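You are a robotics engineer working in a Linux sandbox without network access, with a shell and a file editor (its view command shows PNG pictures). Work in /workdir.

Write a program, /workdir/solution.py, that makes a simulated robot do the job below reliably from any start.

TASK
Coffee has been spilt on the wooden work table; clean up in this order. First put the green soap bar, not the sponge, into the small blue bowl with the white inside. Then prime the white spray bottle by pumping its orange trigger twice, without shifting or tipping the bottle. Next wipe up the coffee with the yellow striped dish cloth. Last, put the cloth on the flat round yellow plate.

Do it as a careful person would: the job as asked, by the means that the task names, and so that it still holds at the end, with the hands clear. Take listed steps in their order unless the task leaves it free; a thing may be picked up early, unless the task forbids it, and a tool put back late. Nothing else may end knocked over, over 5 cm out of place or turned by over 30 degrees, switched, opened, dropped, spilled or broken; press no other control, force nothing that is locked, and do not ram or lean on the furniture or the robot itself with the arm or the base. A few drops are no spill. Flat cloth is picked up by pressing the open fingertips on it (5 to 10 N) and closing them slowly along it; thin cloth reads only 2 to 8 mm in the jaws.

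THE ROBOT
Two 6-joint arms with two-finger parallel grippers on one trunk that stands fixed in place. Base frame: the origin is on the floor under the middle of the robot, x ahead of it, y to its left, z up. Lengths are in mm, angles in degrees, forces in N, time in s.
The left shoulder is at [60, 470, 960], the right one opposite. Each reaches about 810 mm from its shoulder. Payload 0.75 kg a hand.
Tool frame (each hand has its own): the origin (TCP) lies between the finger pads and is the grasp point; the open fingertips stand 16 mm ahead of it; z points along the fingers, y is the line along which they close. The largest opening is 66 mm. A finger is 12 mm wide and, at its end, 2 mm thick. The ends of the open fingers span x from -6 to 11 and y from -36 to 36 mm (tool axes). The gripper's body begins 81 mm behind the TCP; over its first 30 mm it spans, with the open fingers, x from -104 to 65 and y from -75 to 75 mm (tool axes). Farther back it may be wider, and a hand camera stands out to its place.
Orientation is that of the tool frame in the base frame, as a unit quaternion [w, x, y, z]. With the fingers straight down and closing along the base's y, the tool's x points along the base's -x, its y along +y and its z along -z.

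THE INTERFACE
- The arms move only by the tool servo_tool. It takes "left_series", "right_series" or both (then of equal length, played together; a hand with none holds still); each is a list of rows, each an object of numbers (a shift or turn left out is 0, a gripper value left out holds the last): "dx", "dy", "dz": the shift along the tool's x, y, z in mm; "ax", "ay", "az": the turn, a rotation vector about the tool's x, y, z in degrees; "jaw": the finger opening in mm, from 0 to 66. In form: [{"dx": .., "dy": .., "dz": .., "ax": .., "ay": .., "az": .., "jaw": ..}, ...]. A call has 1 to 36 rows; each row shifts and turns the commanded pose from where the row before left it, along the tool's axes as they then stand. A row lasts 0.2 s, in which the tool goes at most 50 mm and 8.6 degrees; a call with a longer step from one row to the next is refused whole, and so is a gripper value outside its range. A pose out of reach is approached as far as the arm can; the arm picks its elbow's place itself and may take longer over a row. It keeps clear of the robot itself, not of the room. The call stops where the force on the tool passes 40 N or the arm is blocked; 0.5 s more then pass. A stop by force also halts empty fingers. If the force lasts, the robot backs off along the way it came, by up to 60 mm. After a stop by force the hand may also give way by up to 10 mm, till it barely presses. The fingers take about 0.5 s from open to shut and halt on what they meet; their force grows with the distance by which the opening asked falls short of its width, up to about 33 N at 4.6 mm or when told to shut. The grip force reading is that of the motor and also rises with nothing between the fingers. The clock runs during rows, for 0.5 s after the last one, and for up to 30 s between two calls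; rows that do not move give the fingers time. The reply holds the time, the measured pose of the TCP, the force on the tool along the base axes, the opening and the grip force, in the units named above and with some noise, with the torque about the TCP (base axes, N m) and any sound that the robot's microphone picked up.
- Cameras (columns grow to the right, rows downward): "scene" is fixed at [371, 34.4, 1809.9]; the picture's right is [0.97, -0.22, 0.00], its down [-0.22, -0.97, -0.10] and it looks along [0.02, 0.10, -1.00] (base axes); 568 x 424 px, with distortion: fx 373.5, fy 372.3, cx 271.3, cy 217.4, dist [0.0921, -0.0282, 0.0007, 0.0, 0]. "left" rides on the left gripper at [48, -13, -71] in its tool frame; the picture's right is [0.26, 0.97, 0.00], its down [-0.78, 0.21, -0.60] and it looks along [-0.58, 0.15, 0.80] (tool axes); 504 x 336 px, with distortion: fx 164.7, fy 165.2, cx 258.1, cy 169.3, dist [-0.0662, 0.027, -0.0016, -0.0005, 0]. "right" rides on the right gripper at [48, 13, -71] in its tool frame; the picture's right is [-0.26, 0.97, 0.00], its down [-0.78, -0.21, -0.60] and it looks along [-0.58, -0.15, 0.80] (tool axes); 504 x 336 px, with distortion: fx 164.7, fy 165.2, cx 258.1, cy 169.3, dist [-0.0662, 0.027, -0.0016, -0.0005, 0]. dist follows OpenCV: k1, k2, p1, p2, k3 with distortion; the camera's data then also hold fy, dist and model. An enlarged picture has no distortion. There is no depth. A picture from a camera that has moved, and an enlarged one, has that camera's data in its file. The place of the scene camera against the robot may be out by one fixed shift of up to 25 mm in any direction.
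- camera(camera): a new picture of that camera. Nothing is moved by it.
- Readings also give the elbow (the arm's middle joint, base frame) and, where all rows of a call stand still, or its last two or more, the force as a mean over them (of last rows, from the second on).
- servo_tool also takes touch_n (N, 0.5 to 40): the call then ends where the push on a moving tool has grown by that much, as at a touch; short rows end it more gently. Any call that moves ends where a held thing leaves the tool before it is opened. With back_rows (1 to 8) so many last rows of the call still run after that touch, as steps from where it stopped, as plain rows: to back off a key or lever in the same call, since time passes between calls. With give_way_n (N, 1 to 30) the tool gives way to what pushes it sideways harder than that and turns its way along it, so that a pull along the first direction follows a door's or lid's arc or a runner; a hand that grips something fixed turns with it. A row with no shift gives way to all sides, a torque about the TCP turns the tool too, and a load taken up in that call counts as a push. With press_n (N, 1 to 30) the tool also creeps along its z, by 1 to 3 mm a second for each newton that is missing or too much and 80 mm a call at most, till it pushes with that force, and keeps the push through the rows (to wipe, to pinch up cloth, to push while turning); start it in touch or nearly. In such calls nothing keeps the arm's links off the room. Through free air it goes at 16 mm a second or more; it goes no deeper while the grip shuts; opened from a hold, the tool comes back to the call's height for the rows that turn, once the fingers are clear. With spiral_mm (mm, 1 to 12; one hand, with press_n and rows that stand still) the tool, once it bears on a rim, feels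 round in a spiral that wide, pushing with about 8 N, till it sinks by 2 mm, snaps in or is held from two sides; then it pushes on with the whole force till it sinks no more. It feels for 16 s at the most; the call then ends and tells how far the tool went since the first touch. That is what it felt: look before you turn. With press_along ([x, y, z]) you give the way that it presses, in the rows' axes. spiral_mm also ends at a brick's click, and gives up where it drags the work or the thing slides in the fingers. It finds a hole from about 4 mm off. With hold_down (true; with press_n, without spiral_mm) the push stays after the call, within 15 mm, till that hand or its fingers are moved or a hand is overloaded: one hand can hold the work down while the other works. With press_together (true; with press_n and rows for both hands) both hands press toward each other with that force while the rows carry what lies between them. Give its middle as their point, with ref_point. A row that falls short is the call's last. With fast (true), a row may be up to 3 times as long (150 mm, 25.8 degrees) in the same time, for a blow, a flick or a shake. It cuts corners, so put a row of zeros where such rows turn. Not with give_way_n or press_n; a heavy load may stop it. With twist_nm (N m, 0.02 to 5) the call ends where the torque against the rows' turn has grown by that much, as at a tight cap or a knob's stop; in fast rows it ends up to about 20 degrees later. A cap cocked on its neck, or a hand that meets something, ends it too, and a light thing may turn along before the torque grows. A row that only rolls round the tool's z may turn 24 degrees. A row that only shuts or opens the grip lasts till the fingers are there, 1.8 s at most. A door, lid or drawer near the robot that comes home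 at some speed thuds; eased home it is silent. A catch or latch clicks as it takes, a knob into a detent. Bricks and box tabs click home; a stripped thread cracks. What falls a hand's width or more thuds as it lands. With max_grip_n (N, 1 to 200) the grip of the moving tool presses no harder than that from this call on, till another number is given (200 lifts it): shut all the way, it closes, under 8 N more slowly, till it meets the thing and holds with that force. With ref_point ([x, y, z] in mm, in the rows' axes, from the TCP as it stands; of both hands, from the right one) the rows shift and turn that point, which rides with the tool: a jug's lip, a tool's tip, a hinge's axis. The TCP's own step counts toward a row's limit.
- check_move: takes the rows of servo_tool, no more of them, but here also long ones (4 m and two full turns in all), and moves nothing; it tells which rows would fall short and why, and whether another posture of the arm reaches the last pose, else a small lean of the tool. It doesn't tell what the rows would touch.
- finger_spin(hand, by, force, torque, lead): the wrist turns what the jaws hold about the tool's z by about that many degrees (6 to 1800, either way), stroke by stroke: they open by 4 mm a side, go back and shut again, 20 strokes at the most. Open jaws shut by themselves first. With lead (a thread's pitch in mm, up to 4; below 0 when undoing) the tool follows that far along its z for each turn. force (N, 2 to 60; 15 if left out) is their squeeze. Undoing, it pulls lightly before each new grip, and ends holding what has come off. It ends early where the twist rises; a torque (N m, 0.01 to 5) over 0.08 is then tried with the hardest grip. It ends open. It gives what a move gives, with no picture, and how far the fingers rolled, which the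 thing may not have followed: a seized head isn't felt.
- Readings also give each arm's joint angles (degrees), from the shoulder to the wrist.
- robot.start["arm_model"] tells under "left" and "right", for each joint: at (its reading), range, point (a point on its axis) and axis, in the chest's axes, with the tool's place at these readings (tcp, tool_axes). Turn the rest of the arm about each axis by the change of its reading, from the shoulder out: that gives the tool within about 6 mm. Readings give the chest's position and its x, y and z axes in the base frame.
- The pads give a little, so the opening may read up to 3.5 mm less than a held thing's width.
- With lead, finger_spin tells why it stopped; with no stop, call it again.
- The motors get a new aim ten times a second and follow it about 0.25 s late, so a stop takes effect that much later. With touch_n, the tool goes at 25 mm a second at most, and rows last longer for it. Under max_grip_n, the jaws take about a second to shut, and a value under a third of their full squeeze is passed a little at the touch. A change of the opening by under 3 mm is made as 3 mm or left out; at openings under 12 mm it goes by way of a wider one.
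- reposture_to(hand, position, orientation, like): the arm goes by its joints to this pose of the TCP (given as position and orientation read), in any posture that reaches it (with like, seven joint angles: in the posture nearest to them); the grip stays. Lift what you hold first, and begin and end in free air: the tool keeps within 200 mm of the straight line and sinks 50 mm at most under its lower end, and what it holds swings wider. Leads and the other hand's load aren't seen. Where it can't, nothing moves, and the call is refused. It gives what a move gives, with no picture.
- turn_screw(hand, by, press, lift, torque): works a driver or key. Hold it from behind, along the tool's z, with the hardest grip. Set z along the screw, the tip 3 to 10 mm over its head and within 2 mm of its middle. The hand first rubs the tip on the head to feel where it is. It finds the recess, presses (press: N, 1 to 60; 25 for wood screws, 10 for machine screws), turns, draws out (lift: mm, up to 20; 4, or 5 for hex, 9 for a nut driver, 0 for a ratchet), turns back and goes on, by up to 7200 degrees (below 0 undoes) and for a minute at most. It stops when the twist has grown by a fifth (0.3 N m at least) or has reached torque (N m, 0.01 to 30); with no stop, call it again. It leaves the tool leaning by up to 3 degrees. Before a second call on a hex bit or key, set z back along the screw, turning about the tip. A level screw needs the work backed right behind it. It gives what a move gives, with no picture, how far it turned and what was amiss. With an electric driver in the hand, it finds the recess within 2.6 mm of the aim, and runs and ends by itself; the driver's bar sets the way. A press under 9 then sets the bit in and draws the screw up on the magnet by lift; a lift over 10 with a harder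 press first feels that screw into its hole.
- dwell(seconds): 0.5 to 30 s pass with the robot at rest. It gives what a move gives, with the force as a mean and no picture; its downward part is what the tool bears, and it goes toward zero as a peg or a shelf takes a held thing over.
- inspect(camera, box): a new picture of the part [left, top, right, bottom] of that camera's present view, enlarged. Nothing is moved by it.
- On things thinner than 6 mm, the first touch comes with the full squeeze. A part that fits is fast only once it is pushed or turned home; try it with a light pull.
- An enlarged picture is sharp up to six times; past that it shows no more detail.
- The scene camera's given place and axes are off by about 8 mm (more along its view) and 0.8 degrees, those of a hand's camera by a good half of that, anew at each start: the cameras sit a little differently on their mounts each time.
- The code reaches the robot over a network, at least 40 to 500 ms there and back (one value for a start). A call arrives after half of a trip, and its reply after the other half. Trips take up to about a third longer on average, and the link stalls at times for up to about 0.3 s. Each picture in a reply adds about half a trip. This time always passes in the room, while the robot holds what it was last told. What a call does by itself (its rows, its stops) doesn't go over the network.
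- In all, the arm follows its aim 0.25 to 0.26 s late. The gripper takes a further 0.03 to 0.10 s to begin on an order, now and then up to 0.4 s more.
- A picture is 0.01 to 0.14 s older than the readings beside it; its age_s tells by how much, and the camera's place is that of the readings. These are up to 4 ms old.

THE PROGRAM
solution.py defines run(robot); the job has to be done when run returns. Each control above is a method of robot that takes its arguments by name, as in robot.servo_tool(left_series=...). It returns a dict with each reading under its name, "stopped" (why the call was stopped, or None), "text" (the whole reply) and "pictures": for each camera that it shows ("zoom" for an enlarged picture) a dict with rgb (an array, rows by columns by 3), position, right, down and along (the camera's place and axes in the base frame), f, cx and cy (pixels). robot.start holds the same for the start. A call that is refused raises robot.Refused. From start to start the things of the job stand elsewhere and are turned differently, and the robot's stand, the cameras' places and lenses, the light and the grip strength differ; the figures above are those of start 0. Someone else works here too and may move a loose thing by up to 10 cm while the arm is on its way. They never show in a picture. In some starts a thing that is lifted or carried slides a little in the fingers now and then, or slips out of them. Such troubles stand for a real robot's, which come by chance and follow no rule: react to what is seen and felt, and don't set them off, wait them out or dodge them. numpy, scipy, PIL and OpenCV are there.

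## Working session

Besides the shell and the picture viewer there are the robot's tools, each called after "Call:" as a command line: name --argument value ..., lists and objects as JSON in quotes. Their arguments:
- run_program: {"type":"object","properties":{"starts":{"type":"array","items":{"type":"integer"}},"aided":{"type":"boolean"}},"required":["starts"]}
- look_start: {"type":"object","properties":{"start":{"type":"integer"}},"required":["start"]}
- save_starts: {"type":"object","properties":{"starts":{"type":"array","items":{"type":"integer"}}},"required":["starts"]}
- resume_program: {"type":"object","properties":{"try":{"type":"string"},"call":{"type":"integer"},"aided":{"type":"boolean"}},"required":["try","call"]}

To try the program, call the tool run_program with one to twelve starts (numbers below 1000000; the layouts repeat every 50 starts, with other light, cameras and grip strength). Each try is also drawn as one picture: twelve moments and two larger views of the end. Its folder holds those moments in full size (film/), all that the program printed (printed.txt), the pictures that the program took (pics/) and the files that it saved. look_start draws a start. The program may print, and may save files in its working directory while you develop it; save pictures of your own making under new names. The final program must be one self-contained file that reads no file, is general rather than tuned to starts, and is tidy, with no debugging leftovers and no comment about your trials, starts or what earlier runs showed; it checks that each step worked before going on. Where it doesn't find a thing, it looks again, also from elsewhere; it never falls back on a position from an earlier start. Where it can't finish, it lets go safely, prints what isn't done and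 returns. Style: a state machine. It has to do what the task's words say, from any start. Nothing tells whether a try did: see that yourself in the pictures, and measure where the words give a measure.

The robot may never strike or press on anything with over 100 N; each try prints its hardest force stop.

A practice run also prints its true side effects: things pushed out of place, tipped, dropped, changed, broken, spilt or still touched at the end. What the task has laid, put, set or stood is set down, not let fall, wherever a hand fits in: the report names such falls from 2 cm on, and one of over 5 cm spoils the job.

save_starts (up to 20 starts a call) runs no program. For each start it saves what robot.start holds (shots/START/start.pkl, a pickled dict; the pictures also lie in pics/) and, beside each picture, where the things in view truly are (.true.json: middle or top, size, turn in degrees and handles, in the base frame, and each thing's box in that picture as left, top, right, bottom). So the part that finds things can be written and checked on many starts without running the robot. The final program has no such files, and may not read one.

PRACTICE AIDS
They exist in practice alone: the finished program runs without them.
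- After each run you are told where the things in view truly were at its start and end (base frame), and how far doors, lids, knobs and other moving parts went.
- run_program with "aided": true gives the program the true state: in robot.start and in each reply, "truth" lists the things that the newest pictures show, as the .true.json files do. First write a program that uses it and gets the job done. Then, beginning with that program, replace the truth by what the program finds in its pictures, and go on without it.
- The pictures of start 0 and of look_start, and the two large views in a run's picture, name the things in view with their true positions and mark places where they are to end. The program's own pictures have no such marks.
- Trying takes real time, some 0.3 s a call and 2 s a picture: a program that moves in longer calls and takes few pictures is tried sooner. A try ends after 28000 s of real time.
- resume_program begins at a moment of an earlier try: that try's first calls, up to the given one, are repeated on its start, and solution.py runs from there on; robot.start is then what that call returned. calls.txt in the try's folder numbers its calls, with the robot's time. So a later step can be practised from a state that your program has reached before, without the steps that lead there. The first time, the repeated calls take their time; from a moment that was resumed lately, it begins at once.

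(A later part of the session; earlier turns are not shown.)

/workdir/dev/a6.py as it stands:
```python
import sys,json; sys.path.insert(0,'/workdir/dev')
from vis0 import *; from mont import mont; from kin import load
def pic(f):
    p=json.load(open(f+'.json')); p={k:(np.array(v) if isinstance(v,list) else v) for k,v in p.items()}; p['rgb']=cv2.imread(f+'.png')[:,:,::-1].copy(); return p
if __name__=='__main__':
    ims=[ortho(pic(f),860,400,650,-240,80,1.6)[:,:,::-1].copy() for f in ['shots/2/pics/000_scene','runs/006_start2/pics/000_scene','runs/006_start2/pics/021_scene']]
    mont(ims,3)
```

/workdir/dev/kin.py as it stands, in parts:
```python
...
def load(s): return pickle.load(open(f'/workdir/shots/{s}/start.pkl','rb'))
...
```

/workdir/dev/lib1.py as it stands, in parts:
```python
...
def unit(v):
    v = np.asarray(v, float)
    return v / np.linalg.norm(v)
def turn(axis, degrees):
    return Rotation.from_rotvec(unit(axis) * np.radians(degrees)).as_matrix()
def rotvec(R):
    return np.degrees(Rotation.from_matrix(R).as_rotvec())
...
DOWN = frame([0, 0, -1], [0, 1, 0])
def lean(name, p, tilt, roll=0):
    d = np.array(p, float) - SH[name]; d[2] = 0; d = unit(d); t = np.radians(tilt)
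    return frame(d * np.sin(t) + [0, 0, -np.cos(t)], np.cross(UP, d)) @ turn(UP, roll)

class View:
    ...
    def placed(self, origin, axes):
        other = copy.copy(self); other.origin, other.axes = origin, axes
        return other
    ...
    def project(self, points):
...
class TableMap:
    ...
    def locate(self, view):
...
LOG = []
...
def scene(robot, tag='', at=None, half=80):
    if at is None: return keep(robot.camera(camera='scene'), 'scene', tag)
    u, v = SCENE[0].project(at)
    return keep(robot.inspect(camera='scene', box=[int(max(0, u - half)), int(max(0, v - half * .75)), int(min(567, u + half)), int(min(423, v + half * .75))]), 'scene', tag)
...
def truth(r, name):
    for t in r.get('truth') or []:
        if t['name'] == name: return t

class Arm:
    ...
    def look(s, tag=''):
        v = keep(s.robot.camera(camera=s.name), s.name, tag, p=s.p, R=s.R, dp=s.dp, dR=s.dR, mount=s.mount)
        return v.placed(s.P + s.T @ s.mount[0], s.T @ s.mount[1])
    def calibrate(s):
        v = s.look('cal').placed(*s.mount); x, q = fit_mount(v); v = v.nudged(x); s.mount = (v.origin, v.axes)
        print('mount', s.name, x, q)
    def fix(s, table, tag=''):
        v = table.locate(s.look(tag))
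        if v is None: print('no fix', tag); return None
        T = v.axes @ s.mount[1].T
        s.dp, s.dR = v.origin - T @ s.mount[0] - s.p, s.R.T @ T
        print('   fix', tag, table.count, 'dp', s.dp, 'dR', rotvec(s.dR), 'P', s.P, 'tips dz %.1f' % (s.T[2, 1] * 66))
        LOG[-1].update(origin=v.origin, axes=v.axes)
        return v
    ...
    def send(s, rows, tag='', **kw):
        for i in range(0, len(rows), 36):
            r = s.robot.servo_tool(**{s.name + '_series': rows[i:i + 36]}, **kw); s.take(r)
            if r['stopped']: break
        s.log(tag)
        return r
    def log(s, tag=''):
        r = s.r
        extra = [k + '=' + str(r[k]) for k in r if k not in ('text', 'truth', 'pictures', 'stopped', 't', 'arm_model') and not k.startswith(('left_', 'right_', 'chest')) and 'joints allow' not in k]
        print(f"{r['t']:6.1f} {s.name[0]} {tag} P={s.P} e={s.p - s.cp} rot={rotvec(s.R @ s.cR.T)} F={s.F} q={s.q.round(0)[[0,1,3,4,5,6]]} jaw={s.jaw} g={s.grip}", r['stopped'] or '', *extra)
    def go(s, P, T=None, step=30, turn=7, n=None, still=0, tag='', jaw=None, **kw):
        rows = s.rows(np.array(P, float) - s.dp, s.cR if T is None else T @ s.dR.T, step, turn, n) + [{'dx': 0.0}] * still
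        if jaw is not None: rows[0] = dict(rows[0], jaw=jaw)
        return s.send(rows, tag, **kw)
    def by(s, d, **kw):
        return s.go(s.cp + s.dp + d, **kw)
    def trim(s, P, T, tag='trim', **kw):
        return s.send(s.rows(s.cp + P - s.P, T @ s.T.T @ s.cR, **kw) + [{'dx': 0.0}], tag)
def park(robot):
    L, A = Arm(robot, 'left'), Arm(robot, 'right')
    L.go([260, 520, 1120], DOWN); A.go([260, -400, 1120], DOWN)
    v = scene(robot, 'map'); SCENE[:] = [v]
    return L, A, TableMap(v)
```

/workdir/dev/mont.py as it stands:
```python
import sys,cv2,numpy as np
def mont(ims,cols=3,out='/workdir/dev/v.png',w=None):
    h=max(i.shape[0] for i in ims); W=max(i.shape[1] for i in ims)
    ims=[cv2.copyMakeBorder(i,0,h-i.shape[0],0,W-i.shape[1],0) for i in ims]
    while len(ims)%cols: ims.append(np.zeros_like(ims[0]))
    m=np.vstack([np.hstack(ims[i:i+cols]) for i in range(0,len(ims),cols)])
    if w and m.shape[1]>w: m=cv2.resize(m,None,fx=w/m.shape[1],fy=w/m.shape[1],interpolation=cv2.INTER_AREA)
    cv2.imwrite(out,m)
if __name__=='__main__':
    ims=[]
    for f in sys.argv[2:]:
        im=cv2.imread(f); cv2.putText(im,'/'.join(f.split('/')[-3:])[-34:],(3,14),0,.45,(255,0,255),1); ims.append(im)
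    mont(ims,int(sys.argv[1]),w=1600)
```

View /workdir/dev/v.png

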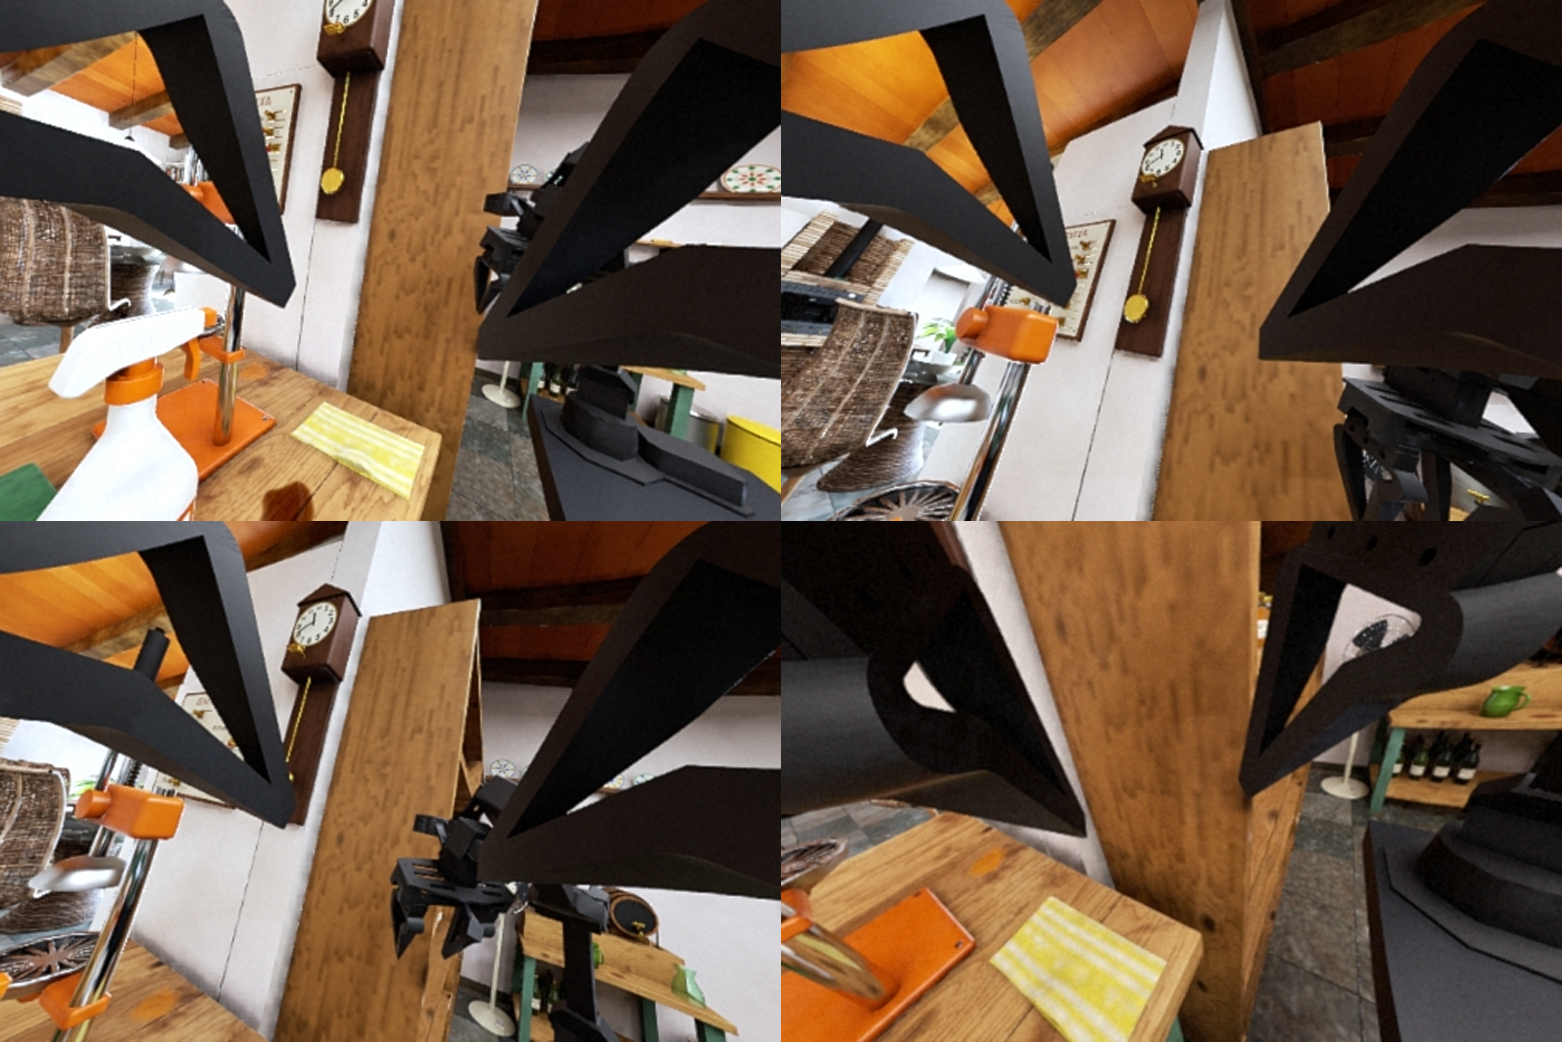

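```bash
cd /workdir; cat > dev/a7.py <<'E'
import sys; sys.path.insert(0,'/workdir/dev')
from lib1 import *
L=pickle.load(open('runs/008_start0/log.pkl','rb'))
sc=View(L[-1]['pic']); M=TableMap(sc)
vs=[]
for e in L:
    if e['tag'] in 'ab' and e['tag']:
        v=View(e['pic']); v=v.placed(e['p']+e['R']@e['mount'][0],e['R']@e['mount'][1]); w=M.locate(v)
        print(e['cam'],None if w is None else (w.origin-v.origin,rotvec(w.axes@v.axes.T),M.count)); vs.append((v,w))
def ray(v,x,y):
    uv=np.array([[503-x/1.55,335-y/1.55]]); f=cv2.undistortPoints(uv[:,None],v.K,v.dist)[0,0]; return unit(v.axes@np.r_[f,1])
pts={1:[(533,0),(500,200),(467,420)],2:[(540,122),(559,380)],3:[(478,79),(461,249),(420,509)],0:[(481,4),(464,509)]}
A=[];b=[]
for i,ps in pts.items():
    v=vs[i][1] or vs[i][0]
    for p in ps:
        d=ray(v,*p); n=unit([-d[1],d[0]]); print(i,v.origin,np.degrees(np.arctan2(d[1],d[0])).round(1),vs[i][1] is not None)
        if vs[i][1] is not None: A.append(n); b.append(n@v.origin[:2])
print(np.linalg.lstsq(np.array(A),np.array(b))[0])
# scene views
import json
from a6 import pic
def sv(s):
    T={t['name']:t for t in json.load(open(f'shots/{s}/pics/000_scene.true.json'))['things']}; c=T['dish cloth']['centre']
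    v=View(pic(f'shots/{s}/pics/000_scene')); return v.placed(v.origin-[c[0]-510,c[1]+117,0],v.axes)
from mont import mont
ims=[]
for s in (0,1,9,12,23,19):
    v=sv(s); im=v.rgb[:,:,::-1].copy()
    for (x,y,z0,z1,c) in [(350,-280,0,1600,(255,0,0)),(700,20,860,1250,(0,255,0)),(590,170,860,1130,(0,255,0))]:
        for u in v.project([[x,y,z] for z in np.arange(z0,z1,20)]): cv2.circle(im,tuple(u.round().astype(int)),1,c,-1)
    for u in v.project([[x,y,860] for x,y in [(380,-230),(380,0),(380,200),(700,-230),(680,-70),(680,110)]]): cv2.circle(im,tuple(u.round().astype(int)),2,(0,0,255),-1)
    ims.append(im)
mont(ims,3,w=1700)
E
python3 dev/a7.py
```

```text
right (array([ 1.2,  4.3, -3.6]), array([-1.8, -4.4,  0.6]), np.int64(113))
left (array([ 5. ,  2.7, 11.8]), array([ 0.5, -3.2, -1.3]), np.int64(170))
left None
left None
1 [ 350.2  273.  1226.7] -89.0 True
1 [ 350.2  273.  1226.7] -88.9 True
1 [ 350.2  273.  1226.7] -90.1 True
2 [ 376.5  213.8 1236.3] -89.8 False
2 [ 376.5  213.8 1236.3] -93.0 False
3 [ 273.5  216.3 1283.7] -77.4 False
3 [ 273.5  216.3 1283.7] -81.1 False
3 [ 273.5  216.3 1283.7] -83.7 False
0 [ 286.3  -60.9 1194.9] -76.8 True
0 [ 286.3  -60.9 1194.9] -74.5 True
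[ 357. -334.]
```

View /workdir/dev/v.png

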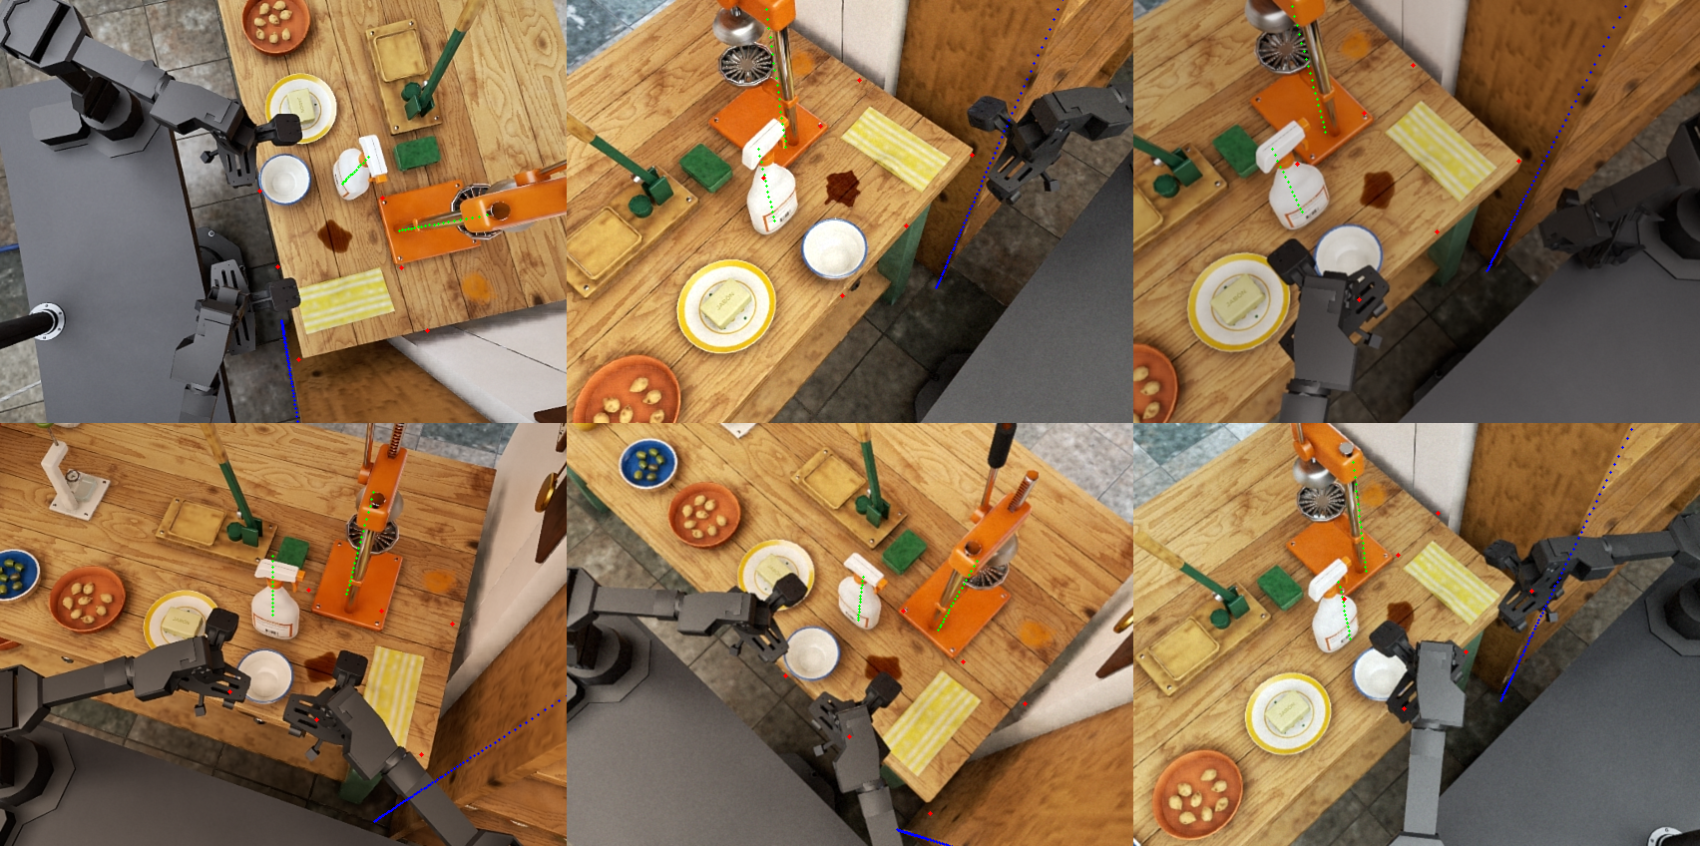

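```bash
cd /workdir; python3 - <<'E'
s=open('dev/lib1.py').read()
s=s.replace("            if r['stopped']: break\n","            if r['stopped']:\n                s.cp, s.cR = s.p.copy(), s.R.copy(); break\n")
s=s.replace("L.go([260, 520, 1120], DOWN); A.go([260, -400, 1120], DOWN)","L.go([260, 420, 1100], DOWN); A.go([170, -234, 1020], lean('right', [170, -234, 1000], 0))")
s=s.replace("and 'joints allow' not in k]","and 'joints allow' not in k and 'stops so far' not in k and 'stopped in' not in k]")
open('dev/lib1.py','w').write(s)
E
cat > dev/e3.py <<'E'
def run(robot):
    L, A, M = park(robot)
    c = np.array(truth(robot.start, 'dish cloth')['centre'])
    R = turn([0, 1, 0], -20) @ DOWN
    A.go([330, -140, 1020], R)
    A.go(c + [0, 0, 120], R, tag='above', still=1)
    A.calibrate(); A.fix(M, 'above')
    c = c + A.dp * [1, 1, 0]
    A.go(c + [0, 0, 50], R, tag='above', still=1); A.fix(M)
    A.trim(c + [0, 0, 30], R); A.fix(M)
    A.trim(c + [0, 0, 25], R); A.fix(M)
    for i in range(7):
        A.by([0, 0, -3], still=2, tag='down')
    A.fix(M, 'pressed')
    r = A.send([{'jaw': float(j)} for j in np.linspace(62, 0, 16)] + [{'dx': 0.}] * 3, 'close')
    A.look('closed')
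    A.by([0, 0, 40], step=10, still=2); A.look('lift')
    A.by([0, 0, 80], step=20, still=2); A.look('lift')
    scene(robot, 'lifted', c); print(truth(LOG[-1], 'dish cloth'))
E
cat dev/lib1.py dev/e3.py > solution.py
```

```text
(no output)
```

Call:
run_program --starts '[2]' --aided true

```text
start 2: the program ran to its end; ended at 36 s after 28 calls; force stops 0; side effects: dish cloth is still touched; dish cloth was laid on the spill, not wiped over it; picture: runs/009_start2/film.png
truly, at the start (base frame, mm): olive oil soap bar middle [520.0, 320.0, 884.0], turned -90.0 degrees; grater bowl top [429.0, 152.0, 867.0], turned 0.0 degrees; spray bottle trigger middle [590.0, 81.0, 1085.0], turned to -0.0 degrees (shut 0.0, open 20.0); dish cloth middle [510.0, -167.0, 862.0], its own corners [[398.0, -117.0, 861.0], [399.0, -118.0, 863.0], [614.0, -113.0, 863.0], [616.0, -111.0, 861.0]], 54% lying open; side plate middle [520.0, 320.0, 869.0], turned -90.0 degrees; green olive middle [473.0, 750.0, 876.0], turned 32.0 degrees; green olive middle [493.0, 723.0, 876.0], turned -25.0 degrees; green olive middle [501.0, 763.0, 876.0], turned 83.0 degrees; green olive middle [514.0, 739.0, 876.0], turned -47.0 degrees; olive dish middle [510.0, 750.0, 875.0], turned 90.0 degrees; green olive middle [517.0, 786.0, 876.0], turned -61.0 degrees; small blue bowl middle [429.0, 152.0, 891.0], turned 0.0 degrees; green olive middle [540.0, 743.0, 876.0], turned 70.0 degrees; green olive middle [542.0, 770.0, 876.0], turned 102.0 degrees; almond middle [490.0, 593.0, 875.0], turned -145.0 degrees; almond middle [472.0, 562.0, 875.0], turned -21.0 degrees
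truly, at the end (base frame, mm): olive oil soap bar middle [520.0, 320.0, 884.0], turned -90.0 degrees; grater bowl top [429.0, 152.0, 867.0], turned 0.0 degrees; spray bottle trigger middle [590.0, 81.0, 1085.0], turned to -0.0 degrees (shut 0.0, open 20.0); dish cloth middle [508.0, -163.0, 920.0], its own corners [[487.0, -132.0, 867.0], [476.0, -122.0, 877.0], [544.0, -122.0, 872.0], [540.0, -121.0, 866.0]], 25% lying open; side plate middle [520.0, 320.0, 869.0], turned -90.0 degrees; spray bottle middle [590.0, 117.0, 995.0], turned 90.0 degrees; almond middle [465.0, 533.0, 875.0], turned 95.0 degrees; almond middle [472.0, 562.0, 875.0], turned -21.0 degrees; small blue bowl middle [429.0, 152.0, 891.0], turned 0.0 degrees; almond middle [497.0, 516.0, 875.0], turned 64.0 degrees; work table right drawer middle [590.0, 95.0, 731.0], slid to 0.0 (shut 0.0, open 340.0); almond middle [509.0, 559.0, 875.0], turned -54.0 degrees; almond middle [530.0, 518.0, 875.0], turned 74.0 degrees; almond dish middle [510.0, 550.0, 877.0], turned 90.0 degrees; almond middle [490.0, 593.0, 875.0], turned -145.0 degrees; almond middle [542.0, 566.0, 875.0], turned 12.0 degrees
truly, parts that move: spray bottle trigger turns from 0 (shut) to 20 (open) degrees: -0 at the start, -0 to -0 on the way, -0 at the end; work table right drawer slides from 0 (shut) to 340 (open) mm: 0 at the start, 0 to 0 on the way, 0 at the end; citrus press ram slides from 0 (shut) to 75 (open) mm: -0 at the start, -0 to -0 on the way, -0 at the end
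] tips dz 4.7
  13.2 r above P=[ 517.4 -162.   918.2] e=[-0.6  0.3  6.2] rot=[ 0.9  0.1 -0.5] F=[2.5 0.8 5.2] q=[ 39.  30.  78. -16.  58.  40.] jaw=66.0 g=0.1 
   fix  113 dp [8.  3.9 2.6] dR [-1.4  0.8  6.6] P [ 517.4 -162.8  916.8] tips dz 1.2
  14.9 r trim P=[ 519.1 -160.7  892. ] e=[0.5 2.  6.2] rot=[ 0.9 -0.2 -0.3] F=[2.4 0.7 6.2] q=[ 39.  32.  79. -18.  55.  41.] jaw=66.0 g=0.0 
   fix  79 dp [8.1 3.1 2.1] dR [-1.8  0.7  6.7] P [ 519.2 -161.5  891.5] tips dz 0.4
  16.5 r trim P=[ 518.6 -162.   888.1] e=[1.1 2.3 7.3] rot=[ 1.  -0.4 -0.2] F=[1.9 1.6 6.4] q=[ 39.  32.  79. -18.  54.  41.] jaw=66.0 g=0.0 
   fix  64 dp [8.2 4.3 1.7] dR [-1.2  1.   6.6] P [ 518.7 -160.8  887.7] tips dz -0.6
  18.3 r down P=[ 517.1 -161.8  884.3] e=[-0.5  1.3  6.9] rot=[ 0.9 -0.  -0.2] F=[2.2 1.8 5.9] q=[ 39.  32.  80. -18.  54.  41.] jaw=66.0 g=0.1 
  19.5 r down P=[ 517.5 -161.2  882.8] e=[-0.1  1.9  8.4] rot=[ 1.  -0.1 -0.2] F=[1.3 1.5 7. ] q=[ 39.  33.  80. -18.  54.  41.] jaw=65.9 g=0.1 
  20.6 r down P=[ 518.2 -160.7  882.3] e=[ 0.6  2.4 10.9] rot=[ 1.1 -0.4 -0.2] F=[1.7 1.9 9.1] q=[ 39.  33.  80. -18.  54.  42.] jaw=65.9 g=0.0 
  21.8 r down P=[ 519.1 -160.1  882.1] e=[ 1.5  3.  13.7] rot=[ 1.3 -0.7 -0.2] F=[ 2.2  2.  11.6] q=[ 39.  33.  80. -18.  53.  42.] jaw=66.0 g=0.0 
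  22.9 r down P=[ 519.6 -159.8  882.1] e=[ 2.   3.3 16.7] rot=[ 1.4 -0.9 -0.1] F=[ 1.6  1.2 12.9] q=[ 39.  33.  80. -18.  53.  42.] jaw=66.0 g=0.1 
  24.1 r down P=[ 520.7 -159.2  882.1] e=[ 3.1  3.9 19.7] rot=[ 1.6 -1.3  0.2] F=[ 3.2  3.2 15.8] q=[ 39.  33.  80. -18.  52.  42.] jaw=66.0 g=0.1 
  25.2 r down P=[ 521.4 -159.1  882.1] e=[ 3.8  4.  22.7] rot=[ 1.6 -1.5  0.2] F=[ 4.5  4.3 18.5] q=[ 39.  33.  80. -19.  52.  42.] jaw=66.0 g=0.1 
no fix pressed
  31.9 r close P=[ 522.1 -157.6  881.8] e=[ 4.5  5.5 22.4] rot=[ 2.1 -1.8  0.1] F=[ 0.9  0.7 15.4] q=[ 39.  33.  80. -18.  52.  42.] jaw=3.5 g=32.5 
  33.7 r  P=[ 513.8 -163.7  885.7] e=[ -3.8  -0.6 -13.7] rot=[-0.2  1.3 -0.4] F=[-3.5 -3.3 -6.6] q=[ 39.  33.  79. -17.  57.  41.] jaw=3.4 g=32.9 
  35.6 r  P=[ 514.6 -162.5  961.3] e=[ -3.    0.6 -18.1] rot=[-0.7  1.9 -0.3] F=[ 1.   0.5 -8. ] q=[ 39.  29.  69. -15.  70.  36.] jaw=3.4 g=32.6 
{'name': 'dish cloth', 'centre': [508.0, -163.0, 920.0], 'corners': [[587.0, -201.0, 885.0], [585.0, -149.0, 896.0], [445.0, -149.0, 891.0], [431.0, -212.0, 892.0]], 'top_z': 966.0, 'own_corners': [[485.0, -133.0, 867.0], [472.0, -121.0, 878.0], [544.0, -122.0, 872.0], [540.0, -122.0, 866.0]], 'lies_open': 0.25}
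```

```bash
cd /workdir/runs/009_start2; head -7 printed.txt; python3 /workdir/dev/mont.py 3 $(ls pics/*.png | tail -6)
```

```text
   2.9 l  P=[ 259.5  421.1 1094.2] e=[-0.5  1.1 -5.8] rot=[1.  0.7 0.2] F=[  0.1   0.4 -10. ] q=[ 15. -28. 110.  -1.  99.  15.] jaw=66.0 g=0.0 
   5.5 r  P=[ 171.6 -234.3 1020.9] e=[ 1.6 -0.3  0.9] rot=[-0.2  0.  -0.7] F=[ 6.1 10.   4.4] q=[ 65. -18. 116.  -0.  82.   0.] jaw=66.0 g=0.1 
   8.5 r  P=[ 325.3 -140.9 1023.5] e=[-4.7 -0.9  3.5] rot=[ 0.5 -0.   0.4] F=[ -6.5 -12.   -5.4] q=[ 59.   5.  93. -18.  71.  63.] jaw=66.0 g=0.0 
  10.6 r above P=[ 507.  -169.2  982.5] e=[-3.  -2.2  0.5] rot=[ 0.7 -0.   0. ] F=[-15.5 -12.1  -5.6] q=[ 38.  26.  71. -13.  68.  42.] jaw=66.0 g=0.1 
mount right [-7.7 -3.1  2.8  0.1  0.2 -0. ] 0.9558823529411765
   fix above 264 dp [8.  4.7 4. ] dR [-1.4  0.9  6.2] P [ 515.  -164.5  986.5] tips dz 4.7
  13.2 r above P=[ 517.4 -162.   918.2] e=[-0.6  0.3  6.2] rot=[ 0.9  0.1 -0.5] F=[2.5 0.8 5.2] q=[ 39.  30.  78. -16.  58.  40.] jaw=66.0 g=0.1 
```

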